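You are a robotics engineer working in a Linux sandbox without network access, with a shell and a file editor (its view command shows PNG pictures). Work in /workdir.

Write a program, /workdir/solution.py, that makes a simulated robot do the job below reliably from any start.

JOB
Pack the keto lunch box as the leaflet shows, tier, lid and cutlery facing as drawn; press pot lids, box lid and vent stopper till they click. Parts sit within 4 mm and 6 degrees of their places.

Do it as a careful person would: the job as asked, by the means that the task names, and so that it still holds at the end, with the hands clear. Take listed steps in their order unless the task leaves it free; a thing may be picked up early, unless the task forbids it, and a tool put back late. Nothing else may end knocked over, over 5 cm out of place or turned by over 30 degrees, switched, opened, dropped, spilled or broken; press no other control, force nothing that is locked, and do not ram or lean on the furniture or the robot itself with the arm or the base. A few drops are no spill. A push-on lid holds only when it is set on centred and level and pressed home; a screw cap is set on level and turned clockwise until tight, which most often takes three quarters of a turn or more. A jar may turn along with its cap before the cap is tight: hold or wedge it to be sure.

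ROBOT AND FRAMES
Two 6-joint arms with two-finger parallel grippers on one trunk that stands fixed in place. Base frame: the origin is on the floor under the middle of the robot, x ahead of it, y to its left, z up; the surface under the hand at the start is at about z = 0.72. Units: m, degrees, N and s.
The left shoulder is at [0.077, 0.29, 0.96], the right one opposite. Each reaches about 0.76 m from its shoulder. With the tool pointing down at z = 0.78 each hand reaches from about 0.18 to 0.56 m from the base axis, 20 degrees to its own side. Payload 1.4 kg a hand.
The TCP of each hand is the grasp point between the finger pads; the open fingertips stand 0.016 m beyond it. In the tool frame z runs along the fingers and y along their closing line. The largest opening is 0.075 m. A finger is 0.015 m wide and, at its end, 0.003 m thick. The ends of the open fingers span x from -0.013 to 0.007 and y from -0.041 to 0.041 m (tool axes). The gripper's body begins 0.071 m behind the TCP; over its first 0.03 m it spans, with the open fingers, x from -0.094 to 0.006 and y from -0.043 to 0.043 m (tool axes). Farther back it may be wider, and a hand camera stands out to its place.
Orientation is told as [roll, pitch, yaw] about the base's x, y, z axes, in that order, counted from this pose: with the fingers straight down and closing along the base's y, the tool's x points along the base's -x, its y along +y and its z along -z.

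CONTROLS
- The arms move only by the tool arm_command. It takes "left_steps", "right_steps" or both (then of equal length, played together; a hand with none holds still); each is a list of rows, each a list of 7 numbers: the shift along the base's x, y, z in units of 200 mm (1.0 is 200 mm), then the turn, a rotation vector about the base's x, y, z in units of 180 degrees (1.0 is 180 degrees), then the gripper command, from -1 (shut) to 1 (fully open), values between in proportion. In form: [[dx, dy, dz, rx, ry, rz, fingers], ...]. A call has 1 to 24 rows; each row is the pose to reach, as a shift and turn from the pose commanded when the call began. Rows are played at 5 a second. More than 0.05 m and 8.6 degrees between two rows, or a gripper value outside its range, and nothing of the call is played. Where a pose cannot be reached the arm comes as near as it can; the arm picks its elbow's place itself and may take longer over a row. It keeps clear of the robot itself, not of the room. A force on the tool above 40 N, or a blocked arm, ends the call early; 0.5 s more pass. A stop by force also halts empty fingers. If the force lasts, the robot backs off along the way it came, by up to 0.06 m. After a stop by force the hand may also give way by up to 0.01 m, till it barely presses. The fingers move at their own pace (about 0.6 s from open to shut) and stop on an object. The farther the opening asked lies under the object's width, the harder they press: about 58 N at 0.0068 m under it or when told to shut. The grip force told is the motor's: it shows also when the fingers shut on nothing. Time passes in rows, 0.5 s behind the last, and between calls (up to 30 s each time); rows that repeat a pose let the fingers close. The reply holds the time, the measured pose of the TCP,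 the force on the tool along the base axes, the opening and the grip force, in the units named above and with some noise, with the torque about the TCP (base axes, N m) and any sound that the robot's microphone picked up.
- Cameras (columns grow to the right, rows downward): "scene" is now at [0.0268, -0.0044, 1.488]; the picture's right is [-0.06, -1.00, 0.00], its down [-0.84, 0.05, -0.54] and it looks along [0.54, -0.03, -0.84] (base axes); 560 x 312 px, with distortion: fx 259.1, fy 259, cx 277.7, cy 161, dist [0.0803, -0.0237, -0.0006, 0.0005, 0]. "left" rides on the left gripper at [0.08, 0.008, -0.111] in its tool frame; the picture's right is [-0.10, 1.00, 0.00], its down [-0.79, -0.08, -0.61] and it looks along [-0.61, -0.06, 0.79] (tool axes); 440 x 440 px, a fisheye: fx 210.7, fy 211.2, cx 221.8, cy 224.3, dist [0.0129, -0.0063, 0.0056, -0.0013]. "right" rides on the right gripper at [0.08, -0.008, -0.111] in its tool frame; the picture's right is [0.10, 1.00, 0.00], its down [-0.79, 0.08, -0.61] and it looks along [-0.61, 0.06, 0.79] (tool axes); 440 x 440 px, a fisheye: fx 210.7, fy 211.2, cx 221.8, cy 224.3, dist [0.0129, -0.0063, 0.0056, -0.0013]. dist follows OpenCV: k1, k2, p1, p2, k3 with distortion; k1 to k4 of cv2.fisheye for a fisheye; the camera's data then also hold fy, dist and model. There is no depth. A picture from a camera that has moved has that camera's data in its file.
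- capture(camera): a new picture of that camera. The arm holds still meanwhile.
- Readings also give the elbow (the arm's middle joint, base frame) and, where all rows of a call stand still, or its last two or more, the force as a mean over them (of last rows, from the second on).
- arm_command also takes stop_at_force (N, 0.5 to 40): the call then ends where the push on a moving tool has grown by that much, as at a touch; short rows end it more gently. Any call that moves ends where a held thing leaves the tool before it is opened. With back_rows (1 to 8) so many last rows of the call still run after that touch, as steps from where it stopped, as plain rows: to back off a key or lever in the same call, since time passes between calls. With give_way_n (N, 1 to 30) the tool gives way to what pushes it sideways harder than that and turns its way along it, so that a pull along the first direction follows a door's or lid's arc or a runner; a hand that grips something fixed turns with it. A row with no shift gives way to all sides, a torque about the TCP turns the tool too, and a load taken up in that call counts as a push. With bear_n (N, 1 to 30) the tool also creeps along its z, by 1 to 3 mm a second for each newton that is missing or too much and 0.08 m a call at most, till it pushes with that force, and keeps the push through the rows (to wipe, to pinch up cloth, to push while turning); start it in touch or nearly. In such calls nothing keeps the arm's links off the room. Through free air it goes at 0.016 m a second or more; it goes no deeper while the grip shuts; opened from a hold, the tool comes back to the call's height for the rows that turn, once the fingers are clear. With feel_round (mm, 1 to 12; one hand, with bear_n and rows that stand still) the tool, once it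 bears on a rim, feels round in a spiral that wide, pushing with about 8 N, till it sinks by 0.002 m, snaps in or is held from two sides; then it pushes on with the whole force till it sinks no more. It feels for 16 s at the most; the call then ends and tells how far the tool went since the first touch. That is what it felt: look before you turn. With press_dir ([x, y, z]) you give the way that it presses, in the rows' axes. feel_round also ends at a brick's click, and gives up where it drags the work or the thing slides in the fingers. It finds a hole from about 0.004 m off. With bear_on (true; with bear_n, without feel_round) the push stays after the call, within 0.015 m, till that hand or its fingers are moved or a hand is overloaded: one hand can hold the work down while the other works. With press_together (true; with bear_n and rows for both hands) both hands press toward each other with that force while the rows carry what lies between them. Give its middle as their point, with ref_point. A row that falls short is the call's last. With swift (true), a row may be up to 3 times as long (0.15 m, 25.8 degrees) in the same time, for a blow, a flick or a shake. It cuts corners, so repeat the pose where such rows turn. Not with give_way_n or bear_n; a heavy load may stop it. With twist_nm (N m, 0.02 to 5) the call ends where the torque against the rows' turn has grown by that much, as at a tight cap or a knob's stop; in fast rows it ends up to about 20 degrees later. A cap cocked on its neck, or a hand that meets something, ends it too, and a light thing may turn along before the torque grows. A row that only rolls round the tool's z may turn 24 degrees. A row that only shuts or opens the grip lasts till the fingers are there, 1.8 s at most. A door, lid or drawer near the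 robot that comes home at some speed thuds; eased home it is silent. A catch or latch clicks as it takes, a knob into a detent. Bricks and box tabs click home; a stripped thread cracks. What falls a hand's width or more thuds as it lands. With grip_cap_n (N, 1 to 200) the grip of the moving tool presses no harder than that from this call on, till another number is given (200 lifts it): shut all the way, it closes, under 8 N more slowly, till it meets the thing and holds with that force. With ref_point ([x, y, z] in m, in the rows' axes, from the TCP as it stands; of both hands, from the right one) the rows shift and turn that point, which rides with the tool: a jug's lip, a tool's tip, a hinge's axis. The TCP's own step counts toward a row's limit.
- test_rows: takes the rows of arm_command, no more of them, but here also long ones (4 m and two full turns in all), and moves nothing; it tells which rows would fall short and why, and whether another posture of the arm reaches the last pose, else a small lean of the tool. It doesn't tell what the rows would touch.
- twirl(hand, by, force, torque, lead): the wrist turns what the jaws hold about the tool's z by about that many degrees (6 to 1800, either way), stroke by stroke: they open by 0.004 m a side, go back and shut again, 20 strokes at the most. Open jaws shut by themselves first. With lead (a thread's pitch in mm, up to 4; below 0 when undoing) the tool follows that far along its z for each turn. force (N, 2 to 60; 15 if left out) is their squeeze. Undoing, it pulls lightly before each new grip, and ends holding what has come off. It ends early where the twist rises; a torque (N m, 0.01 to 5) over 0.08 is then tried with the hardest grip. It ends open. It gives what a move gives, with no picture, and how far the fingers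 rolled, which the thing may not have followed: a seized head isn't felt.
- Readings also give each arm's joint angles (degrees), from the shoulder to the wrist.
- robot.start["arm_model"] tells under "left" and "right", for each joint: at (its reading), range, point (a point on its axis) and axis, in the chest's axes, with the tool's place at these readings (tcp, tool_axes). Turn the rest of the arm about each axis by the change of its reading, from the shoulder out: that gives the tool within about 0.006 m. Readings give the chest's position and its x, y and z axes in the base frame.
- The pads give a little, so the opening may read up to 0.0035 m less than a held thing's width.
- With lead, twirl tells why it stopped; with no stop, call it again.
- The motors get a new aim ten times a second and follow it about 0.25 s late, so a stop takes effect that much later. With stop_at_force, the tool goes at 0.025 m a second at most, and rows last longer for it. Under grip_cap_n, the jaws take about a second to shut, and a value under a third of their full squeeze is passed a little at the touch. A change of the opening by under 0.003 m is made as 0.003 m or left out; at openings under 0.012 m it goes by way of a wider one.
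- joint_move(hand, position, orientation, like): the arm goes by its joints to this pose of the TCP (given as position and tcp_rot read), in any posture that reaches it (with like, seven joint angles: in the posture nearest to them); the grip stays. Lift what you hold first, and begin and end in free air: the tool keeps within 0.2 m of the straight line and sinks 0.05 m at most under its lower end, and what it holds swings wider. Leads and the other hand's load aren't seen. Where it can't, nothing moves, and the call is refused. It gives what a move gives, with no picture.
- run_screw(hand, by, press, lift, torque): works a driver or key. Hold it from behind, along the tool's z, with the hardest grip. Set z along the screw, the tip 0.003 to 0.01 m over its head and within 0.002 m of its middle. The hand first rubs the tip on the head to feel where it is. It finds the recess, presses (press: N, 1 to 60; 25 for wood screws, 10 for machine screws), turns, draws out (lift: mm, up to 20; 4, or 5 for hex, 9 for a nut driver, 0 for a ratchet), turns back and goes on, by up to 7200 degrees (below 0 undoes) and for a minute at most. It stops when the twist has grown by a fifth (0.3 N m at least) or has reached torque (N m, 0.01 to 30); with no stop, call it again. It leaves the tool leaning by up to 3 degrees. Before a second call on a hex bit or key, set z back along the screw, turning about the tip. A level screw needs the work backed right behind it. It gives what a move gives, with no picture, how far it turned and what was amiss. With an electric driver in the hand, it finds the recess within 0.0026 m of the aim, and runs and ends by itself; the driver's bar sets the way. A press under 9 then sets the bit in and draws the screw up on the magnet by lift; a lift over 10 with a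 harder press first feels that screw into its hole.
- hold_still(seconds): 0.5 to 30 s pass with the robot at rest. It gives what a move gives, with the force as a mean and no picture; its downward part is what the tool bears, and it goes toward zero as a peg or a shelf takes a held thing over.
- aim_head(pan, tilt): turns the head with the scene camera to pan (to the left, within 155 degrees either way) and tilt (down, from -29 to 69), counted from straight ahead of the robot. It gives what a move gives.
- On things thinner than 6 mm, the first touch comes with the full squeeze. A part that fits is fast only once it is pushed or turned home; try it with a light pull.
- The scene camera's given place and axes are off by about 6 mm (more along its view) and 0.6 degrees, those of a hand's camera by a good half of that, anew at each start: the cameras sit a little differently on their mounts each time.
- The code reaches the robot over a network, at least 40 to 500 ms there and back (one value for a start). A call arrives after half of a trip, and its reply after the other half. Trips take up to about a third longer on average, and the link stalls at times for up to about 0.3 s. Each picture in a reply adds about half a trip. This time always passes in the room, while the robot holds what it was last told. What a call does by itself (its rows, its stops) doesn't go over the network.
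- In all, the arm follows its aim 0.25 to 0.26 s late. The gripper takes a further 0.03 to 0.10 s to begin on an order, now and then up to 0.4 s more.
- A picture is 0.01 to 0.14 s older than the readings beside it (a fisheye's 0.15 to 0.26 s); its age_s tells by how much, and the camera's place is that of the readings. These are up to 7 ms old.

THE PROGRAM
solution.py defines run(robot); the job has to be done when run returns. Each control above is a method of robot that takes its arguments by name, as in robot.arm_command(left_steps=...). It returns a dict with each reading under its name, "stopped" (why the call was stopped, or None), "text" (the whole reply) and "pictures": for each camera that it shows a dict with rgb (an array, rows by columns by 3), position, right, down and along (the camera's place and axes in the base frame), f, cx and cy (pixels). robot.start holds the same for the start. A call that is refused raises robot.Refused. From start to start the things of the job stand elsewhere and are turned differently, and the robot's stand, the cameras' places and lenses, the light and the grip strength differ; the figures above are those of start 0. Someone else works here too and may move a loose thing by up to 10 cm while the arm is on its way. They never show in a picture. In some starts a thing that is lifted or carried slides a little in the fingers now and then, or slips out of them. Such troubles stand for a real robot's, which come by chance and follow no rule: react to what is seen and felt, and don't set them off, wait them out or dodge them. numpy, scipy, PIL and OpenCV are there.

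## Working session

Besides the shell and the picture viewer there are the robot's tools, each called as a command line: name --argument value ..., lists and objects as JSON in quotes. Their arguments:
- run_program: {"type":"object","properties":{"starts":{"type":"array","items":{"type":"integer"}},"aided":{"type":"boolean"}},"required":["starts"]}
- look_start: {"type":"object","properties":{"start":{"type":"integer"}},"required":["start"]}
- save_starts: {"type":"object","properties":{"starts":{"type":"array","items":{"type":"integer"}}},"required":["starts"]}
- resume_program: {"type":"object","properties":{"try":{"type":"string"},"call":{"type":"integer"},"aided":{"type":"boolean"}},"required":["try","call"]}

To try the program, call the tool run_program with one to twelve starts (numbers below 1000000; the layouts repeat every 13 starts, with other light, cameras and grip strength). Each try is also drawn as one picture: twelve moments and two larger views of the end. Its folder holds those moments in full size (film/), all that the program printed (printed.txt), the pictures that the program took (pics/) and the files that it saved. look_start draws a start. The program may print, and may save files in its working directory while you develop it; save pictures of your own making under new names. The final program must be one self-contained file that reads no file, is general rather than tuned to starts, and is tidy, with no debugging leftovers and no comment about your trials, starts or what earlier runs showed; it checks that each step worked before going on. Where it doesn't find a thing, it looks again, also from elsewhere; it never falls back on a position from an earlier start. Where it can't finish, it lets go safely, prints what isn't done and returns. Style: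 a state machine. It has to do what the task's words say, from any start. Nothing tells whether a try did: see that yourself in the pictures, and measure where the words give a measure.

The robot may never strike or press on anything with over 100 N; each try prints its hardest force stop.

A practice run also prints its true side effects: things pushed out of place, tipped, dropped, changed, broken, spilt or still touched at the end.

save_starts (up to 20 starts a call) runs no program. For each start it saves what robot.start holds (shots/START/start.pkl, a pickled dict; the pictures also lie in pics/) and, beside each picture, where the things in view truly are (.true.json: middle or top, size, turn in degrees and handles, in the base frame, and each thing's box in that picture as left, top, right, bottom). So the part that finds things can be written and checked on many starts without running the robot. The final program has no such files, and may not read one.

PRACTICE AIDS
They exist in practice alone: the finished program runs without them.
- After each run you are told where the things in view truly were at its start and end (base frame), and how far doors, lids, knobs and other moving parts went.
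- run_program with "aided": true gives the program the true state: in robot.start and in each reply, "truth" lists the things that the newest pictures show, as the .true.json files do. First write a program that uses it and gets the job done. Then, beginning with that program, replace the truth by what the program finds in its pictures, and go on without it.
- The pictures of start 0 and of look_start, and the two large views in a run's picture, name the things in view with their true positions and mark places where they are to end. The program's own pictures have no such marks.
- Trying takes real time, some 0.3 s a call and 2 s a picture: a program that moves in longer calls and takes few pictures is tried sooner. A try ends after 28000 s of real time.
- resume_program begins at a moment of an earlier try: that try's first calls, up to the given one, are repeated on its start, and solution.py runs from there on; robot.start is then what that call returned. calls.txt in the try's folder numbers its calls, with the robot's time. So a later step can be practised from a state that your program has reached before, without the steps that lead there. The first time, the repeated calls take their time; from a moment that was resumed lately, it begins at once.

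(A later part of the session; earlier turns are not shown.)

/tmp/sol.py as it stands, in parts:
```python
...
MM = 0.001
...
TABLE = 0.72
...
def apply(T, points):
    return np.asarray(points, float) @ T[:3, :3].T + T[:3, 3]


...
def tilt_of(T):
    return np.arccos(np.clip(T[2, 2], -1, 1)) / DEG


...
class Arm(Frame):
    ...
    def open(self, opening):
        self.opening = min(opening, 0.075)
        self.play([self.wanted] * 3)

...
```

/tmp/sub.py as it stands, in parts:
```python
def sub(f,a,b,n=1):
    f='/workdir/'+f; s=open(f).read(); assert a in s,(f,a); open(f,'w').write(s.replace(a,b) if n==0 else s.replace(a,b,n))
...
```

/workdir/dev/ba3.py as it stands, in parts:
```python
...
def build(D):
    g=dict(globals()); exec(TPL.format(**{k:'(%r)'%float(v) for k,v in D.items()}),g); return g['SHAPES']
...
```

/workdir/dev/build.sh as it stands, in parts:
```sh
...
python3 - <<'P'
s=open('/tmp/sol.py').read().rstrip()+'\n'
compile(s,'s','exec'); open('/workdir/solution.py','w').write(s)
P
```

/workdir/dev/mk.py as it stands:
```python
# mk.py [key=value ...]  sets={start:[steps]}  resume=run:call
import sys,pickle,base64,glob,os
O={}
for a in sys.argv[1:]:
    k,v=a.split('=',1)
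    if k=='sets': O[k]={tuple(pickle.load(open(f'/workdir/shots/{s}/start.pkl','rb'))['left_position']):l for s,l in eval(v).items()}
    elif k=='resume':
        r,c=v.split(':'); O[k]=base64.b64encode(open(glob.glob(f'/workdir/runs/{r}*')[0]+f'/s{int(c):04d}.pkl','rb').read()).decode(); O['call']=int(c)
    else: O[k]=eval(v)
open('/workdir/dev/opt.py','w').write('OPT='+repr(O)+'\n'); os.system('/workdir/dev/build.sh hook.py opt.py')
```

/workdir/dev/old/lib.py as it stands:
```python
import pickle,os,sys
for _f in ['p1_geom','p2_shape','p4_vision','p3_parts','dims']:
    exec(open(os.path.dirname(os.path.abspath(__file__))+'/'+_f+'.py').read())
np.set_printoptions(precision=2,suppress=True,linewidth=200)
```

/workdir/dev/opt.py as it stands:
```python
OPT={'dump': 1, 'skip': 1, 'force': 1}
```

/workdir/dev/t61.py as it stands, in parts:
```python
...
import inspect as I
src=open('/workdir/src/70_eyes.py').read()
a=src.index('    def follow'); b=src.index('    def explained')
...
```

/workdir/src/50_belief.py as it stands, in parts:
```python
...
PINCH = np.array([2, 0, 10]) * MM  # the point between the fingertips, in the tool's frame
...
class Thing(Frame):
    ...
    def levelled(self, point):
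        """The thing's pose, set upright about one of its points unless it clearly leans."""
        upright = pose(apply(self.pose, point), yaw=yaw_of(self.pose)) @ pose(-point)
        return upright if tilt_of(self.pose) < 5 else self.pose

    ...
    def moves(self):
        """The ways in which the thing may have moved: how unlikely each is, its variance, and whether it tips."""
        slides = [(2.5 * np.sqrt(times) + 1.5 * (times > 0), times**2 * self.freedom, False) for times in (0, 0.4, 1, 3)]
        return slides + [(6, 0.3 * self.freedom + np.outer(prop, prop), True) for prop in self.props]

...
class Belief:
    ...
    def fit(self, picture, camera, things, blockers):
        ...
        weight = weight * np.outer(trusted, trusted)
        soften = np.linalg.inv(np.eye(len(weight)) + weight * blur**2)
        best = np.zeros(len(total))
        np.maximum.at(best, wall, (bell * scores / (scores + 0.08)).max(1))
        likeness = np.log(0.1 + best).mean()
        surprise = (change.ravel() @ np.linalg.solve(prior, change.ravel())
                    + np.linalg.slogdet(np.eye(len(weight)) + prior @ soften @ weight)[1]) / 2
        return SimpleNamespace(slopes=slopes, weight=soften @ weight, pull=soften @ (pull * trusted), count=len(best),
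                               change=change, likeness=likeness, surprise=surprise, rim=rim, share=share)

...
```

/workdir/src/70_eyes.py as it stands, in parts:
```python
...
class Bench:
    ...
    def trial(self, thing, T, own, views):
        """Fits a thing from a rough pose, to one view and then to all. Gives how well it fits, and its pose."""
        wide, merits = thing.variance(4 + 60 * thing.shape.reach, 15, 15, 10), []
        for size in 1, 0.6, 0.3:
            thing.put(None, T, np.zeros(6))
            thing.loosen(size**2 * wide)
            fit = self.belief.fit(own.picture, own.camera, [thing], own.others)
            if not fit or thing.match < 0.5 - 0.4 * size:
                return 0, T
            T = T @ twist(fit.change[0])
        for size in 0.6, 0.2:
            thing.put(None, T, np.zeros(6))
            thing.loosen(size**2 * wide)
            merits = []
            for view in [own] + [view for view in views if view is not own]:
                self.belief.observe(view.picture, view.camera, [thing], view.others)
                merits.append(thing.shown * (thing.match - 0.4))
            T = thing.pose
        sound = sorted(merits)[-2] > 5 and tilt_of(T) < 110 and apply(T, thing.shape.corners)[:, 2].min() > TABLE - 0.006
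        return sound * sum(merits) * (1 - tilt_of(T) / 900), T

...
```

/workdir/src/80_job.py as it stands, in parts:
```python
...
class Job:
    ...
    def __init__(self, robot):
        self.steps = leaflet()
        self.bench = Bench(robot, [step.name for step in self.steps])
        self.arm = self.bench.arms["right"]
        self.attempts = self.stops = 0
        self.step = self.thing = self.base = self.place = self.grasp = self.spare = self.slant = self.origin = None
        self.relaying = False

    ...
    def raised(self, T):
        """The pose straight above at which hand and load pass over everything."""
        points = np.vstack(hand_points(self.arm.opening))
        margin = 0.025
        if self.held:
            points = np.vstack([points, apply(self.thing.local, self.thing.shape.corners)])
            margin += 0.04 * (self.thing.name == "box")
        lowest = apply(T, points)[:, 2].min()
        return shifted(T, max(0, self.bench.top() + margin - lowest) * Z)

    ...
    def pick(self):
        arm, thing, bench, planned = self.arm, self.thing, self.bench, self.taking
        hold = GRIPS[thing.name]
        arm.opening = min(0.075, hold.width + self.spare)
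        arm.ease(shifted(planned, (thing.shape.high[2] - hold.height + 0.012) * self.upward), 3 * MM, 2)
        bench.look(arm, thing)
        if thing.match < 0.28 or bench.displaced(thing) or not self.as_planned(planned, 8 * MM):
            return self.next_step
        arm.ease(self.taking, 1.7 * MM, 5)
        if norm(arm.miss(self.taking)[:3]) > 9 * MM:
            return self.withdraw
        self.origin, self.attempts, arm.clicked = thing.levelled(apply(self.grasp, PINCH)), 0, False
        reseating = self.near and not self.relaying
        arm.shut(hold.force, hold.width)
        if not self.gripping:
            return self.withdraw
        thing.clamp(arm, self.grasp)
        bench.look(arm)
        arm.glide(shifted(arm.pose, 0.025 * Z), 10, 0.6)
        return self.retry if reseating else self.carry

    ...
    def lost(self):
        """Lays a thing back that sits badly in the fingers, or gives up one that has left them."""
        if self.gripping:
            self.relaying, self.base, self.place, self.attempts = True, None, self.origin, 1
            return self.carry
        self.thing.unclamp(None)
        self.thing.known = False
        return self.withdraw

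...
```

```bash
cd /workdir && cat dev/lib.py; cat dev/sm.py; cat dev/ck.py; ls runs/026_start50 | grep -v -E '^(l|o|s)[0-9]' ; du -sh runs; df -h /workdir | tail -1
```

```text
import pickle,os,sys,glob,time,json
for _f in sorted(glob.glob(os.environ.get('SRC','/workdir/src')+'/[0-8]*.py')): exec(compile(open(_f).read(),_f,'exec'))
np.set_printoptions(precision=2,suppress=True,linewidth=200)
def draw(pic,rim,s=2):
    im=cv2.resize(pic.rgb[...,::-1].clip(0,255).astype(np.uint8),None,fx=s,fy=s,interpolation=cv2.INTER_CUBIC)
    for p,w in zip(rim.pixel,getattr(rim,'share',np.ones(len(rim.pixel)))): cv2.circle(im,tuple(int(v) for v in ((p+.5)*s-.5)*16),12,(0,255,0) if w>.5 else (0,0,255),-1,cv2.LINE_AA,4)
    return im
def montage(ims,n,name='a'):
    ims=list(ims)+[ims[0]*0]*(-len(ims)%n); cv2.imwrite(f'/workdir/v/{name}.png',np.vstack([np.hstack(ims[i:i+n]) for i in range(0,len(ims),n)]))
NAMES={'upper tier':'tier','dip pot':'pot','hard boiled egg':'egg','waxed cheese round':'cheese','lunch fork':'fork','lunch spoon':'spoon','egg cradle':'cradle'}
def truth_list(things):
    return [(NAMES.get(t['name'],t['name']),pose([*t['centre'][:2],t['foot_top_z'][0]],yaw=t['yaw'])) for t in things]
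def true_world(i):
    O=[]
    for f in sorted(glob.glob(f'/workdir/shots/{i%13}/pics/*.true.json')):
        for n,T in truth_list(json.load(open(f))['things']):
            if not any(n==m and norm(T[:3,3]-U[:3,3])<.01 for m,U in O): O.append((n,T))
    d=dict(O); R=d['cradle']@pose([-.474,.28,0]); Tt=d['tier']
    return O+[('box',pose([.6053,-.0498,.72],yaw=-90)),('lid',Tt@pose([0,.1886,0])),('pot lid',R@pose([.6365,-.394,0])),('pot lid',R@pose([.6365,-.47,0])),('stopper',pose([.4645,-.1403,.728])),
      ('right tray',R@pose([.5543,-.4,-.008])),('middle tray',pose([.435,-.0506,.72])),('left tray',Tt@pose([0,.094,-.008]))]
def load_pics(d):
    out=[]
    for f in sorted(glob.glob(f'/workdir/runs/{d}/pics/*.png'),key=lambda f:(int(os.path.basename(f).split('_')[0]),f)):
        if not os.path.exists(f[:-3]+'json'): continue
        j=json.load(open(f[:-3]+'json')); j['rgb']=cv2.imread(f)[...,::-1]; b=os.path.basename(f)[:-4].split('_'); j['call']=int(b[0]); j['cam']=b[1]; out.append(j)
    return out
def start_of(i):
    class Rb: start=pickle.load(open(f'/workdir/shots/{i}/start.pkl','rb'))
    return Rb
def replay(run,i,extra=None):
    """EKF over a recorded tour; gives views with per-picture refitted poses of the things in the camera's frame"""
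    B=Belief(); arms={h:Arm(B,start_of(i),h) for h in('left','right')}; things=[]
    for a in arms.values(): a.limits[2,0]=0.05
    for n,T in true_world(i):
        if 'tray' in n: continue
        t=Thing(B,n,SHAPES[n]); s=spread(3,.3,.1,1) if n in('box','lid','pot lid','stopper') else spread(.4,.3,.1,.3)
        if n=='divider': s=np.array([.001,.002,.0003,.06,.002,.01])
        t.put(None,T,s); things.append(t)
    views=[]; pics=load_pics(run); light={}
    for p in pics:
        if p['cam']=='scene': continue
        light.setdefault(p['cam'],Picture(p).table_light())
    for p in pics:
        if p['cam']=='scene': continue
        a=arms[p['cam']]; pic=Picture(p,light[p['cam']]); T=pic.camera@inv(a.mount)
        e=a.errors.copy(); a.errors=e*0; q=a.posture(T); a.errors=e
        if q is None: q=a.inverse(T,a.joints)[0]
        a.wanted=q; a.arrive(T,q)
        before=a.camera.pose
        B.observe(pic,a.camera,things+a.fingers)
        views.append(dict(p=p,pic=pic,cam=p['cam'],call=p['call'],C=a.camera.pose,tool=a.pose,rim=B.rim,jump=untwist(inv(before)@a.camera.pose),
                          seen={k:(t.shown,round(t.match,2)) for k,t in enumerate(things) if t.shown>=10},rel=[inv(a.camera.pose)@t.pose for t in things]))
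    return B,arms,things,views
def ortho(v,k,area,z,s=6,axes=(0,1,2)):
    T=v['rel'][k]; x=np.arange(area[0],area[1],1/s); y=np.arange(area[3],area[2],-1/s)
    P=np.zeros((len(y),len(x),3)); P[...,axes[0]]=x; P[...,axes[1]]=y[:,None]; P[...,axes[2]]=z
    Q=apply(T,P*MM); px=v['pic'].project(Q); im=v['pic'].sample(px); ok=v['pic'].shows(px)&(Q[...,2]>0)
    return im*ok[...,None]
def grid(im,area,s=6,step=10,gain=1.0):
    im=np.ascontiguousarray((im*gain)[...,::-1].clip(0,255).astype(np.uint8)); o=im.copy()
    for x in range(int(np.ceil(area[0]/step))*step,int(area[1])+1,step):
        u=int((x-area[0])*s); cv2.line(o,(u,0),(u,im.shape[0]),(255,255,255),1); cv2.putText(im,str(x),(u+2,10),0,.35,(0,255,255))
    for y in range(int(np.ceil(area[2]/step))*step,int(area[3])+1,step):
        u=int((area[3]-y)*s); cv2.line(o,(0,u),(im.shape[1],u),(255,255,255),1); cv2.putText(im,str(y),(2,u-2),0,.35,(0,255,255))
    return cv2.addWeighted(im,.85,o,.15,0)
def load_views():
    V=pickle.load(open('/workdir/dev/views.pkl','rb'))
    for v in V: v['pic']=Picture(v['p'],v['light'])
    return V
def best_views(V,name,point,n,normal=Z,minmatch=.6,hide=True):
    R=[]
    for v in V:
        for k,nm in enumerate(v['names']):
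            if nm!=name or v['match'][k]<minmatch: continue
            Q=apply(v['rel'][k],np.array(point)*MM); eye=inv(v['rel'][k])[:3,3]
            if not v['pic'].shows(v['pic'].project(Q)) or Q[2]<0: continue
            if hide and any(SHAPES[m].hides(inv(T)[:3,3],apply(inv(T),Q[None]),-.001)[0] for m,T in zip(v['names'],v['rel'])): continue
            R.append((dot(unit(eye-np.array(point)*MM),normal)/norm(Q)**2,v,k))
    R.sort(key=lambda r:-r[0]); return [(v,k) for _,v,k in R[:n]]
class Tape:
    class Refused(Exception): pass
    def __init__(s,run): s.start,s.tape=pickle.load(open(f'/workdir/runs/{run}/tape.pkl','rb')); s.n=0
    def __getattr__(s,name):
        def call(**k):
            while s.tape[s.n][0]!=name:
                if name=='arm_command': return s.last
                s.n+=1
            s.n+=1; r=s.tape[s.n-1][2]
            if name=='arm_command': s.last=r
            return r
        return call
OFFLINE=True; OPT={}
_h=open('/workdir/dev/hook.py').read(); exec(_h[_h.index('import io,zlib'):_h.index('_cap=Bench')])
class Spy: pass
_L={}
def look_at(run,call):
    d=glob.glob(f'/workdir/runs/{run}*')[0]; r=loads(open(d+f'/l{call:04d}.pkl','rb').read()); b=r[0].bench
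    for t in b.things: t.props=getattr(t,'props',[])
    cam=next((s for s,a in b.arms.items() if a.camera is b.camera),'scene')
    if (d,cam) not in _L and os.path.exists(f'{d}/pics/000_{cam}.png'):
        j=json.load(open(f'{d}/pics/000_{cam}.json')); j['rgb']=cv2.imread(f'{d}/pics/000_{cam}.png')[...,::-1]; _L[d,cam]=Picture(j).table_light()
    if (d,cam) in _L: p=b.picture; p.light=_L[d,cam]; p.rgb=np.minimum(p.raw/np.float32(p.light),np.float32(255/np.max(p.light)))
    return r
# sm.py RUN... : one line per placing
import sys,glob,re
for r in sys.argv[1:]:
  for d in sorted(glob.glob(f'/workdir/runs/{r}*')):
    out=[]; cur=''
    for l in open(d+'/log.txt'):
        m=re.match(r'(\w+) (\d+) (.*?) ?#(\d+)',l)
        if m:
            s=m[1]
            if s=='next_step':
                if cur: out.append(cur)
                cur=f'{m[2]}#{m[4]}:'
            else: cur+={'plan':'','approach':'a','pick':'p','carry':'c','align':'A','lower':'L','press':'P','release':'r','check':'k','seek':'S','recover':'!','lost':'?','withdraw':'w','survey':'','retry':'^'}.get(s,' '+s)
        elif 'rub #' in l: cur+='~'
        elif 'heard' in l: cur+='('+re.search(r"heard: ([^'\"]*)",l)[1]+')'
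        elif 'Traceback' in l: cur+='CRASH'
    print(d.split('/')[-1],' '.join(o.replace('apcALrk','.') for o in out+[cur]))
# ck.py RUN [limit] : checks with believed offsets and error against truth (less the run's median)
import sys,glob,re,numpy as np
np.set_printoptions(precision=1,suppress=True)
lim=float(sys.argv[2]) if len(sys.argv)>2 else .7
V=lambda s:np.array(s.split(),float)
ALL={}
for d in sorted(glob.glob(f'/workdir/runs/{sys.argv[1]}*')):
    R=[];last=None
    for l in open(d+'/log.txt'):
        m=re.match(r'(\w+) (\d+) (.*?) ?#(\d+)',l)
        if m: st=m
        elif l.startswith('  look'): last=l
        elif l.startswith('  errors') and 'err[' in last:
            e=re.search(r'[ ]%s:(\S+)'%st[2],l)
            if not e: continue
            m=re.search(r'#(\d+).*err\[(.*?)\] tilt (\S+)/(\S+) \| off\[(.*?)\]\[(.*?)\]',last)
            R.append((int(st[2]),st[3],int(m[1]),float(e[1]),V(m[2]),m[3],m[4],V(m[5]),V(m[6])))
    if not R: continue
    for r in R:
        med=np.median([q[4] for q in R if abs(q[0]-r[0])<=4],0)*[1,1,0]
        ALL.setdefault(r[1],[]).append(np.r_[r[4]-med,r[7],float(r[5]),float(r[6])])
        if (r[3]>lim or int(r[6])>=3 or np.linalg.norm((r[4]-med)[:2])>2.5) and r[1] not in sys.argv[3:]: print(d[-2:],r[0],r[1],'#%d'%r[2],r[3],'err',r[4]-med,'tilt',r[5],'/',r[6],'off',r[7],r[8])
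for k,v in ALL.items(): v=np.array(v); print('%-14s'%k,len(v),'mean',v.mean(0),'sd',v.std(0))
calls.txt
film
film.png
log.txt
pics
printed.txt
solution.py
13G	runs
/dev/vda        252G   15G   67G  18% /
```

```bash
cd /workdir && cp -r src /tmp/src_bak10 && cat /tmp/sub.py && python3 - <<'E'
exec(open('/tmp/sub.py').read())
f='src/50_belief.py'
sub(f,"""        slides = [(2.5 * np.sqrt(times) + 1.5 * (times > 0), times**2 * self.freedom, False) for times in (0, 0.4, 1, 3)]
""","""        slides = [(2.5 * np.sqrt(size) + 1.5 * (size > 0), size**2 * self.freedom, False) for size in (0, 0.4, 1, 3)]
""")
sub(f,"surprise=surprise, rim=rim, share=share)","surprise=surprise)")
f='src/70_eyes.py'
sub(f,"""        sound = sorted(merits)[-2] > 5 and tilt_of(T) < 110 and apply(T, thing.shape.corners)[:, 2].min() > TABLE - 0.006
""","""        lowest = apply(T, thing.shape.corners)[:, 2].min()
        sound = sorted(merits)[-2] > 5 and tilt_of(T) < 110 and lowest > TABLE - 6 * MM
""")
f='src/80_job.py'
sub(f,"self.attempts = self.stops = 0","self.attempts = self.stops = self.stops_with_load = 0")
sub(f,"""        self.origin, self.attempts, arm.clicked = thing.levelled(apply(self.grasp, PINCH)), 0, False
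""","""        self.origin, arm.clicked = thing.levelled(apply(self.grasp, PINCH)), False
        self.attempts = self.stops_with_load = 0
""")
sub(f,"""        if self.held:
            return self.carry if self.gripping else self.lost
""","""        if self.held:
            self.stops_with_load += 1
            return self.carry if self.gripping and self.stops_with_load < 3 else self.lost
""")
sub(f,'''"""Lays a thing back that sits badly in the fingers, or gives up one that has left them."""''','''"""Lays a thing back that doesn't get to its place in this grasp, or gives up one that has left the fingers."""''')
# dev: put the debug fields back at build time
sub('dev/lib.py',"exec(compile(open(_f).read(),_f,'exec'))","exec(compile(open(_f).read().replace('surprise=surprise)','surprise=surprise,rim=rim,share=share)'),_f,'exec'))")
sub('dev/build.sh',"s=open('/tmp/sol.py').read().rstrip()+'\\n'\n","s=open('/tmp/sol.py').read().rstrip()+'\\n'\nif 'OPT=' in s: s=s.replace('surprise=surprise)','surprise=surprise,rim=rim,share=share)')\n")
E
awk 'length>120{print FILENAME": "FNR": "length}' src/*.py; cat dev/build.sh; grep -n "lib" dev/mock.py | head
```

```text
def sub(f,a,b,n=1):
    f='/workdir/'+f; s=open(f).read(); assert a in s,(f,a); open(f,'w').write(s.replace(a,b) if n==0 else s.replace(a,b,n))
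def between(f,a,b,new):
    f='/workdir/'+f; s=open(f).read(); i=s.index(a); j=s.index(b,i) if b else len(s); open(f,'w').write(s[:i]+new+s[j:])
#!/bin/bash
# build.sh [extra dev files]
cd /workdir
for f in ${SRC:-src}/[0-9]*.py; do cat $f; echo; echo; done > /tmp/sol.py
for f in "$@"; do cat dev/$f; echo; done >> /tmp/sol.py
python3 - <<'P'
s=open('/tmp/sol.py').read().rstrip()+'\n'
if 'OPT=' in s: s=s.replace('surprise=surprise)','surprise=surprise,rim=rim,share=share)')
compile(s,'s','exec'); open('/workdir/solution.py','w').write(s)
P
2:from lib import *
```

```bash
cd /workdir && python3 dev/mk.py dump=1 && tail -3 solution.py && cp -r src /tmp/src_027
```

```text
    builtins.print('done',J.done,'real %.0f'%(time.time()-t0))

OPT={'dump': 1}
```

run_program --starts '[62,63,64,65,66,67,68,69,70,71,72,73]' --aided false

```text
start 62: the program ran to its end; ended at 2079 s after 636 calls; force stops 0; side effects: none; picture: runs/027_start62/film.png
truly, at the start (base frame, m): upper tier middle [0.539, 0.214, 0.752], turned 5.0 degrees; dip pot middle [0.56, -0.394, 0.748], turned -90.0 degrees; hard boiled egg middle [0.56, -0.242, 0.758], turned -90.0 degrees; hard boiled egg middle [0.56, -0.318, 0.758], turned -90.0 degrees; dip pot middle [0.56, -0.47, 0.748], turned -90.0 degrees; waxed cheese round middle [0.637, -0.242, 0.737], turned -90.0 degrees; waxed cheese round middle [0.637, -0.318, 0.737], turned -90.0 degrees; almond cup middle [0.475, -0.56, 0.742], turned -90.0 degrees; lunch fork middle [0.388, 0.028, 0.739], turned -90.0 degrees; lunch spoon middle [0.388, -0.128, 0.739], turned -90.0 degrees; divider middle [0.446, 0.002, 0.758], turned -90.0 degrees; divider middle [0.486, 0.002, 0.758], turned -90.0 degrees; ice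 pack middle [0.475, -0.442, 0.737], turned 0.0 degrees; egg cradle middle [0.474, -0.28, 0.752], turned 0.0 degrees; olive cup middle [0.555, -0.56, 0.742], turned -90.0 degrees; blueberry cup middle [0.635, -0.56, 0.742], turned -90.0 degrees
truly, at the end (base frame, m): upper tier middle [0.339, -0.375, 0.81], turned -90.0 degrees; almond cup middle [0.34, -0.297, 0.809], turned -157.0 degrees; lunch fork middle [0.387, 0.028, 0.739], turned -90.0 degrees; lunch spoon middle [0.387, -0.128, 0.739], turned -90.0 degrees; olive cup middle [0.339, -0.374, 0.809], turned -60.0 degrees; blueberry cup middle [0.633, -0.55, 0.749], turned -74.0 degrees; lunch box lid middle [0.523, 0.402, 0.743], turned 5.0 degrees; vent stopper middle [0.464, -0.14, 0.737], turned -90.0 degrees; lunch box middle [0.34, -0.374, 0.756], turned -90.0 degrees; snack board middle [0.555, -0.4, 0.73], turned -90.0 degrees; lid board middle [0.531, 0.308, 0.724], turned -85.0 degrees
not done: blueberry cup, lid, stopper, spoon, fork
done 16 real 3048

start 63: the program ran to its end; ended at 2220 s after 746 calls; force stops 0; side effects: none; picture: runs/027_start63/film.png
truly, at the start (base frame, m): upper tier middle [0.562, 0.21, 0.752], turned -2.0 degrees; dip pot middle [0.56, -0.394, 0.748], turned -90.0 degrees; hard boiled egg middle [0.56, -0.242, 0.758], turned -90.0 degrees; hard boiled egg middle [0.56, -0.318, 0.758], turned -90.0 degrees; dip pot middle [0.56, -0.47, 0.748], turned -90.0 degrees; waxed cheese round middle [0.637, -0.242, 0.737], turned -90.0 degrees; waxed cheese round middle [0.637, -0.318, 0.737], turned -90.0 degrees; almond cup middle [0.475, -0.56, 0.742], turned -90.0 degrees; lunch fork middle [0.388, 0.028, 0.739], turned -90.0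 degrees; lunch spoon middle [0.388, -0.128, 0.739], turned -90.0 degrees; divider middle [0.446, 0.002, 0.758], turned -90.0 degrees; divider middle [0.486, 0.002, 0.758], turned -90.0 degrees; ice pack middle [0.475, -0.442, 0.737], turned 0.0 degrees; egg cradle middle [0.474, -0.28, 0.752], turned 0.0 degrees; olive cup middle [0.555, -0.56, 0.742], turned -90.0 degrees; blueberry cup middle [0.635, -0.56, 0.742], turned -90.0 degrees
truly, at the end (base frame, m): upper tier middle [0.337, -0.372, 0.81], turned -91.0 degrees; lunch fork middle [0.29, -0.373, 0.848], turned -91.0 degrees; lunch spoon middle [0.383, -0.373, 0.848], turned -90.0 degrees; lunch box lid middle [0.337, -0.372, 0.843], turned -91.0 degrees; vent stopper middle [0.336, -0.468, 0.847], turned -139.0 degrees; lunch box middle [0.337, -0.373, 0.756], turned -91.0 degrees; snack board middle [0.555, -0.4, 0.73], turned -90.0 degrees; lid board middle [0.566, 0.304, 0.724], turned -92.0 degrees
done 21 real 3222

start 64: the program ran to its end; ended at 2196 s after 729 calls; force stops 0; side effects: none; picture: runs/027_start64/film.png
truly, at the start (base frame, m): upper tier middle [0.55, 0.204, 0.752], turned -1.0 degrees; dip pot middle [0.566, -0.401, 0.748], turned -91.0 degrees; hard boiled egg middle [0.569, -0.249, 0.758], turned -91.0 degrees; hard boiled egg middle [0.567, -0.325, 0.758], turned -91.0 degrees; dip pot middle [0.564, -0.477, 0.748], turned -91.0 degrees; waxed cheese round middle [0.646, -0.251, 0.737], turned -91.0 degrees; waxed cheese round middle [0.644, -0.327, 0.737], turned -91.0 degrees; almond cup middle [0.478, -0.565, 0.742], turned -91.0 degrees; lunch fork middle [0.388, 0.028, 0.739], turned -90.0 degrees; lunch spoon middle [0.388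, -0.128, 0.739], turned -90.0 degrees; divider middle [0.446, 0.002, 0.758], turned -90.0 degrees; divider middle [0.486, 0.002, 0.758], turned -90.0 degrees; ice pack middle [0.48, -0.447, 0.737], turned -1.0 degrees; egg cradle middle [0.482, -0.285, 0.752], turned -1.0 degrees; olive cup middle [0.558, -0.567, 0.742], turned -91.0 degrees; blueberry cup middle [0.638, -0.568, 0.742], turned -91.0 degrees
truly, at the end (base frame, m): upper tier middle [0.33, -0.376, 0.81], turned -91.0 degrees; lunch fork middle [0.284, -0.375, 0.848], turned -91.0 degrees; lunch spoon middle [0.377, -0.376, 0.848], turned -90.0 degrees; lunch box lid middle [0.33, -0.376, 0.843], turned -91.0 degrees; vent stopper middle [0.329, -0.472, 0.847], turned -139.0 degrees; lunch box middle [0.331, -0.377, 0.756], turned -91.0 degrees; snack board middle [0.561, -0.407, 0.73], turned -91.0 degrees; lid board middle [0.552, 0.298, 0.724], turned -91.0 degrees
done 21 real 3395

start 65: the program ran to its end; ended at 2565 s after 764 calls; force stops 0; side effects: none; picture: runs/027_start65/film.png
truly, at the start (base frame, m): upper tier middle [0.549, 0.213, 0.752], turned -5.0 degrees; dip pot middle [0.56, -0.394, 0.748], turned -90.0 degrees; hard boiled egg middle [0.56, -0.242, 0.758], turned -90.0 degrees; hard boiled egg middle [0.56, -0.318, 0.758], turned -90.0 degrees; dip pot middle [0.56, -0.47, 0.748], turned -90.0 degrees; waxed cheese round middle [0.637, -0.242, 0.737], turned -90.0 degrees; waxed cheese round middle [0.637, -0.318, 0.737], turned -90.0 degrees; almond cup middle [0.475, -0.56, 0.742], turned -90.0 degrees; lunch fork middle [0.388, 0.028, 0.739], turned -90.0 degrees; lunch spoon middle [0.388, -0.128, 0.739], turned -90.0 degrees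; divider middle [0.446, 0.002, 0.758], turned -90.0 degrees; divider middle [0.486, 0.002, 0.758], turned -90.0 degrees; ice pack middle [0.475, -0.442, 0.737], turned 0.0 degrees; egg cradle middle [0.474, -0.28, 0.752], turned 0.0 degrees; olive cup middle [0.555, -0.56, 0.742], turned -90.0 degrees; blueberry cup middle [0.635, -0.56, 0.742], turned -90.0 degrees
truly, at the end (base frame, m): upper tier middle [0.332, -0.374, 0.81], turned -90.0 degrees; lunch fork middle [0.286, -0.374, 0.848], turned -89.0 degrees; lunch spoon middle [0.377, -0.373, 0.848], turned -90.0 degrees; lunch box lid middle [0.332, -0.374, 0.843], turned -90.0 degrees; vent stopper middle [0.332, -0.47, 0.847], turned -139.0 degrees; lunch box middle [0.331, -0.375, 0.756], turned -90.0 degrees; snack board middle [0.555, -0.4, 0.73], turned -90.0 degrees; lid board middle [0.556, 0.306, 0.724], turned -95.0 degrees
done 21 real 3572

start 66: the program ran to its end; ended at 2053 s after 709 calls; force stops 0; side effects: none; picture: runs/027_start66/film.png
truly, at the start (base frame, m): upper tier middle [0.566, 0.215, 0.752], turned -9.0 degrees; dip pot middle [0.56, -0.394, 0.748], turned -90.0 degrees; hard boiled egg middle [0.56, -0.242, 0.758], turned -90.0 degrees; hard boiled egg middle [0.56, -0.318, 0.758], turned -90.0 degrees; dip pot middle [0.56, -0.47, 0.748], turned -90.0 degrees; waxed cheese round middle [0.637, -0.242, 0.737], turned -90.0 degrees; waxed cheese round middle [0.637, -0.318, 0.737], turned -90.0 degrees; almond cup middle [0.475, -0.56, 0.742], turned -90.0 degrees; lunch fork middle [0.388, 0.028, 0.739], turned -90.0 degrees; lunch spoon middle [0.388, -0.128, 0.739], turned -90.0 degrees; divider middle [0.446, 0.002, 0.758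], turned -90.0 degrees; divider middle [0.486, 0.002, 0.758], turned -90.0 degrees; ice pack middle [0.475, -0.442, 0.737], turned 0.0 degrees; egg cradle middle [0.474, -0.28, 0.752], turned 0.0 degrees; olive cup middle [0.555, -0.56, 0.742], turned -90.0 degrees; blueberry cup middle [0.635, -0.56, 0.742], turned -90.0 degrees
truly, at the end (base frame, m): upper tier middle [0.334, -0.373, 0.81], turned -90.0 degrees; lunch fork middle [0.287, -0.374, 0.848], turned -90.0 degrees; lunch spoon middle [0.379, -0.374, 0.848], turned -90.0 degrees; lunch box lid middle [0.334, -0.373, 0.843], turned -90.0 degrees; vent stopper middle [0.333, -0.469, 0.847], turned -140.0 degrees; lunch box middle [0.334, -0.373, 0.756], turned -90.0 degrees; snack board middle [0.555, -0.4, 0.73], turned -90.0 degrees; lid board middle [0.58, 0.308, 0.724], turned -99.0 degrees
done 21 real 3041

start 67: the program ran to its end; ended at 2596 s after 742 calls; force stops 0; side effects: none; picture: runs/027_start67/film.png
truly, at the start (base frame, m): upper tier middle [0.575, 0.214, 0.752], turned 6.0 degrees; dip pot middle [0.56, -0.394, 0.748], turned -90.0 degrees; hard boiled egg middle [0.56, -0.242, 0.758], turned -90.0 degrees; hard boiled egg middle [0.56, -0.318, 0.758], turned -90.0 degrees; dip pot middle [0.56, -0.47, 0.748], turned -90.0 degrees; waxed cheese round middle [0.637, -0.242, 0.737], turned -90.0 degrees; waxed cheese round middle [0.637, -0.318, 0.737], turned -90.0 degrees; almond cup middle [0.475, -0.56, 0.742], turned -90.0 degrees; lunch fork middle [0.388, 0.028, 0.739], turned -90.0 degrees; lunch spoon middle [0.388, -0.128, 0.739], turned -90.0 degrees; divider middle [0.446, 0.002, 0.758], turned -90.0 degrees; divider middle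 [0.486, 0.002, 0.758], turned -90.0 degrees; ice pack middle [0.475, -0.442, 0.737], turned 0.0 degrees; egg cradle middle [0.474, -0.28, 0.752], turned 0.0 degrees; olive cup middle [0.555, -0.56, 0.742], turned -90.0 degrees; blueberry cup middle [0.635, -0.56, 0.742], turned -90.0 degrees
truly, at the end (base frame, m): upper tier middle [0.327, -0.377, 0.81], turned -90.0 degrees; lunch fork middle [0.281, -0.377, 0.848], turned -90.0 degrees; lunch spoon middle [0.372, -0.377, 0.848], turned -90.0 degrees; lunch box lid middle [0.327, -0.377, 0.843], turned -90.0 degrees; vent stopper middle [0.326, -0.473, 0.847], turned -149.0 degrees; lunch box middle [0.327, -0.377, 0.756], turned -90.0 degrees; snack board middle [0.555, -0.4, 0.73], turned -90.0 degrees; lid board middle [0.566, 0.308, 0.724], turned -84.0 degrees
done 21 real 3738

start 68: the program ran to its end; ended at 2289 s after 718 calls; force stops 0; side effects: none; picture: runs/027_start68/film.png
truly, at the start (base frame, m): upper tier middle [0.549, 0.196, 0.752], turned -1.0 degrees; dip pot middle [0.56, -0.394, 0.748], turned -90.0 degrees; hard boiled egg middle [0.56, -0.242, 0.758], turned -90.0 degrees; hard boiled egg middle [0.56, -0.318, 0.758], turned -90.0 degrees; dip pot middle [0.56, -0.47, 0.748], turned -90.0 degrees; waxed cheese round middle [0.637, -0.242, 0.737], turned -90.0 degrees; waxed cheese round middle [0.637, -0.318, 0.737], turned -90.0 degrees; almond cup middle [0.475, -0.56, 0.742], turned -90.0 degrees; lunch fork middle [0.388, 0.028, 0.739], turned -90.0 degrees; lunch spoon middle [0.388, -0.128, 0.739], turned -90.0 degrees; divider middle [0.446, 0.002, 0.758], turned -90.0 degrees; divider middle [0.486, 0.002, 0.758], turned -90.0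 degrees; ice pack middle [0.475, -0.442, 0.737], turned 0.0 degrees; egg cradle middle [0.474, -0.28, 0.752], turned 0.0 degrees; olive cup middle [0.555, -0.56, 0.742], turned -90.0 degrees; blueberry cup middle [0.635, -0.56, 0.742], turned -90.0 degrees
truly, at the end (base frame, m): upper tier middle [0.338, -0.375, 0.81], turned -91.0 degrees; lunch fork middle [0.292, -0.375, 0.848], turned -90.0 degrees; lunch spoon middle [0.383, -0.376, 0.848], turned -90.0 degrees; lunch box lid middle [0.338, -0.375, 0.843], turned -90.0 degrees; vent stopper middle [0.337, -0.471, 0.847], turned -139.0 degrees; lunch box middle [0.338, -0.376, 0.756], turned -91.0 degrees; snack board middle [0.555, -0.4, 0.73], turned -90.0 degrees; lid board middle [0.55, 0.29, 0.724], turned -91.0 degrees
done 21 real 3348

start 69: the program ran to its end; ended at 2500 s after 797 calls; force stops 0; side effects: none; picture: runs/027_start69/film.png
truly, at the start (base frame, m): upper tier middle [0.543, 0.211, 0.752], turned -5.0 degrees; dip pot middle [0.551, -0.397, 0.748], turned -90.0 degrees; hard boiled egg middle [0.551, -0.245, 0.758], turned -90.0 degrees; hard boiled egg middle [0.551, -0.321, 0.758], turned -90.0 degrees; dip pot middle [0.551, -0.473, 0.748], turned -90.0 degrees; waxed cheese round middle [0.628, -0.245, 0.737], turned -90.0 degrees; waxed cheese round middle [0.628, -0.321, 0.737], turned -90.0 degrees; almond cup middle [0.465, -0.563, 0.742], turned -90.0 degrees; lunch fork middle [0.388, 0.028, 0.739], turned -90.0 degrees; lunch spoon middle [0.388, -0.128, 0.739], turned -90.0 degrees; divider middle [0.446, 0.002, 0.758], turned -90.0 degrees; divider middle [0.486, 0.002, 0.758], turned -90.0 degrees; ice pack middle [0.466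, -0.445, 0.737], turned 0.0 degrees; egg cradle middle [0.465, -0.283, 0.752], turned 0.0 degrees; olive cup middle [0.545, -0.563, 0.742], turned -90.0 degrees; blueberry cup middle [0.625, -0.563, 0.742], turned -90.0 degrees
truly, at the end (base frame, m): upper tier middle [0.329, -0.379, 0.81], turned -90.0 degrees; lunch fork middle [0.282, -0.377, 0.848], turned -90.0 degrees; lunch spoon middle [0.374, -0.378, 0.848], turned -90.0 degrees; lunch box lid middle [0.329, -0.379, 0.843], turned -90.0 degrees; vent stopper middle [0.328, -0.475, 0.847], turned -150.0 degrees; lunch box middle [0.329, -0.38, 0.756], turned -90.0 degrees; snack board middle [0.545, -0.403, 0.73], turned -90.0 degrees; lid board middle [0.551, 0.305, 0.724], turned -95.0 degrees
done 21 real 3745

start 70: the program ran to its end; ended at 2281 s after 742 calls; force stops 0; side effects: none; picture: runs/027_start70/film.png
truly, at the start (base frame, m): upper tier middle [0.579, 0.209, 0.752], turned 4.0 degrees; dip pot middle [0.56, -0.394, 0.748], turned -90.0 degrees; hard boiled egg middle [0.56, -0.242, 0.758], turned -90.0 degrees; hard boiled egg middle [0.56, -0.318, 0.758], turned -90.0 degrees; dip pot middle [0.56, -0.47, 0.748], turned -90.0 degrees; waxed cheese round middle [0.637, -0.242, 0.737], turned -90.0 degrees; waxed cheese round middle [0.637, -0.318, 0.737], turned -90.0 degrees; almond cup middle [0.475, -0.56, 0.742], turned -90.0 degrees; lunch fork middle [0.388, 0.028, 0.739], turned -90.0 degrees; lunch spoon middle [0.388, -0.128, 0.739], turned -90.0 degrees; divider middle [0.446, 0.002, 0.758], turned -90.0 degrees; divider middle [0.486, 0.002, 0.758], turned -90.0 degrees; ice pack middle [0.475, -0.442, 0.737], turned 0.0 degrees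; egg cradle middle [0.474, -0.28, 0.752], turned 0.0 degrees; olive cup middle [0.555, -0.56, 0.742], turned -90.0 degrees; blueberry cup middle [0.635, -0.56, 0.742], turned -90.0 degrees
truly, at the end (base frame, m): upper tier middle [0.32, -0.374, 0.81], turned -90.0 degrees; lunch fork middle [0.274, -0.375, 0.848], turned -90.0 degrees; lunch spoon middle [0.365, -0.374, 0.848], turned -90.0 degrees; lunch box lid middle [0.32, -0.374, 0.843], turned -90.0 degrees; vent stopper middle [0.32, -0.47, 0.847], turned -150.0 degrees; lunch box middle [0.32, -0.373, 0.756], turned -90.0 degrees; snack board middle [0.555, -0.4, 0.73], turned -90.0 degrees
done 21 real 3453

start 71: the program ran to its end; ended at 2130 s after 720 calls; force stops 0; side effects: none; picture: runs/027_start71/film.png
truly, at the start (base frame, m): upper tier middle [0.52, 0.214, 0.752], turned -7.0 degrees; dip pot middle [0.552, -0.399, 0.748], turned -91.0 degrees; hard boiled egg middle [0.556, -0.247, 0.758], turned -91.0 degrees; hard boiled egg middle [0.554, -0.323, 0.758], turned -91.0 degrees; dip pot middle [0.551, -0.475, 0.748], turned -91.0 degrees; waxed cheese round middle [0.633, -0.249, 0.737], turned -91.0 degrees; waxed cheese round middle [0.631, -0.325, 0.737], turned -91.0 degrees; almond cup middle [0.463, -0.563, 0.742], turned -91.0 degrees; lunch fork middle [0.388, 0.028, 0.739], turned -90.0 degrees; lunch spoon middle [0.388, -0.128, 0.739], turned -90.0 degrees; divider middle [0.446, 0.002, 0.758], turned -90.0 degrees; divider middle [0.486, 0.002, 0.758], turned -90.0 degrees; ice pack middle [0.466, -0.445, 0.737], turned -1.0 degrees; egg cradle middle [0.469, -0.283, 0.752], turned -1.0 degrees; olive cup middle [0.543, -0.565,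 0.742], turned -91.0 degrees; blueberry cup middle [0.623, -0.567, 0.742], turned -91.0 degrees
truly, at the end (base frame, m): upper tier middle [0.333, -0.376, 0.81], turned -90.0 degrees; lunch fork middle [0.287, -0.376, 0.848], turned -90.0 degrees; lunch spoon middle [0.378, -0.375, 0.848], turned -90.0 degrees; lunch box lid middle [0.333, -0.376, 0.843], turned -90.0 degrees; vent stopper middle [0.333, -0.472, 0.847], turned -140.0 degrees; lunch box middle [0.333, -0.376, 0.756], turned -90.0 degrees; snack board middle [0.547, -0.405, 0.73], turned -91.0 degrees; lid board middle [0.532, 0.307, 0.724], turned -97.0 degrees
done 21 real 3244

start 72: the program ran to its end; ended at 2382 s after 737 calls; force stops 0; side effects: none; picture: runs/027_start72/film.png
truly, at the start (base frame, m): upper tier middle [0.579, 0.208, 0.752], turned -2.0 degrees; dip pot middle [0.56, -0.394, 0.748], turned -90.0 degrees; hard boiled egg middle [0.56, -0.242, 0.758], turned -90.0 degrees; hard boiled egg middle [0.56, -0.318, 0.758], turned -90.0 degrees; dip pot middle [0.56, -0.47, 0.748], turned -90.0 degrees; waxed cheese round middle [0.637, -0.242, 0.737], turned -90.0 degrees; waxed cheese round middle [0.637, -0.318, 0.737], turned -90.0 degrees; almond cup middle [0.475, -0.56, 0.742], turned -90.0 degrees; lunch fork middle [0.388, 0.028, 0.739], turned -90.0 degrees; lunch spoon middle [0.388, -0.128, 0.739], turned -90.0 degrees; divider middle [0.446, 0.002, 0.758], turned -90.0 degrees; divider middle [0.486, 0.002, 0.758], turned -90.0 degrees; ice pack middle [0.475, -0.442, 0.737], turned 0.0 degrees; egg cradle middle [0.474, -0.28, 0.752], turned 0.0 degrees; olive cup middle [0.555, -0.56, 0.742], turned -90.0 degrees; blueberry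 cup middle [0.635, -0.56, 0.742], turned -90.0 degrees
truly, at the end (base frame, m): upper tier middle [0.336, -0.382, 0.81], turned -90.0 degrees; lunch fork middle [0.289, -0.381, 0.848], turned -91.0 degrees; lunch spoon middle [0.381, -0.382, 0.848], turned -90.0 degrees; lunch box lid middle [0.336, -0.382, 0.843], turned -91.0 degrees; vent stopper middle [0.335, -0.478, 0.847], turned -140.0 degrees; lunch box middle [0.336, -0.381, 0.756], turned -91.0 degrees; snack board middle [0.555, -0.4, 0.73], turned -90.0 degrees; lid board middle [0.582, 0.302, 0.724], turned -92.0 degrees
done 21 real 3397

start 73: the program ran to its end; ended at 2280 s after 736 calls; force stops 0; side effects: none; picture: runs/027_start73/film.png
truly, at the start (base frame, m): upper tier middle [0.54, 0.2, 0.752], turned -1.0 degrees; dip pot middle [0.527, -0.401, 0.748], turned -87.0 degrees; hard boiled egg middle [0.518, -0.25, 0.758], turned -87.0 degrees; hard boiled egg middle [0.522, -0.325, 0.758], turned -87.0 degrees; dip pot middle [0.532, -0.477, 0.748], turned -87.0 degrees; waxed cheese round middle [0.595, -0.245, 0.737], turned -87.0 degrees; waxed cheese round middle [0.599, -0.321, 0.737], turned -87.0 degrees; almond cup middle [0.452, -0.572, 0.742], turned -87.0 degrees; lunch fork middle [0.388, 0.028, 0.739], turned -90.0 degrees; lunch spoon middle [0.388, -0.128, 0.739], turned -90.0 degrees; divider middle [0.446, 0.002, 0.758], turned -90.0 degrees; divider middle [0.486, 0.002, 0.758], turned -90.0 degrees; ice pack middle [0.445, -0.454, 0.737], turned 3.0 degrees; egg cradle middle [0.434, -0.293, 0.752], turned 3.0 degrees; olive cup middle [0.532, -0.567, 0.742], turned -87.0 degrees; blueberry cup middle [0.612, -0.562, 0.742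], turned -87.0 degrees
truly, at the end (base frame, m): upper tier middle [0.298, -0.397, 0.81], turned -90.0 degrees; lunch fork middle [0.251, -0.397, 0.848], turned -90.0 degrees; lunch spoon middle [0.343, -0.396, 0.848], turned -90.0 degrees; lunch box lid middle [0.298, -0.397, 0.843], turned -90.0 degrees; vent stopper middle [0.297, -0.493, 0.847], turned -149.0 degrees; lunch box middle [0.297, -0.397, 0.756], turned -90.0 degrees; snack board middle [0.522, -0.408, 0.73], turned -87.0 degrees; lid board middle [0.542, 0.294, 0.724], turned -91.0 degrees
done 21 real 3225
```

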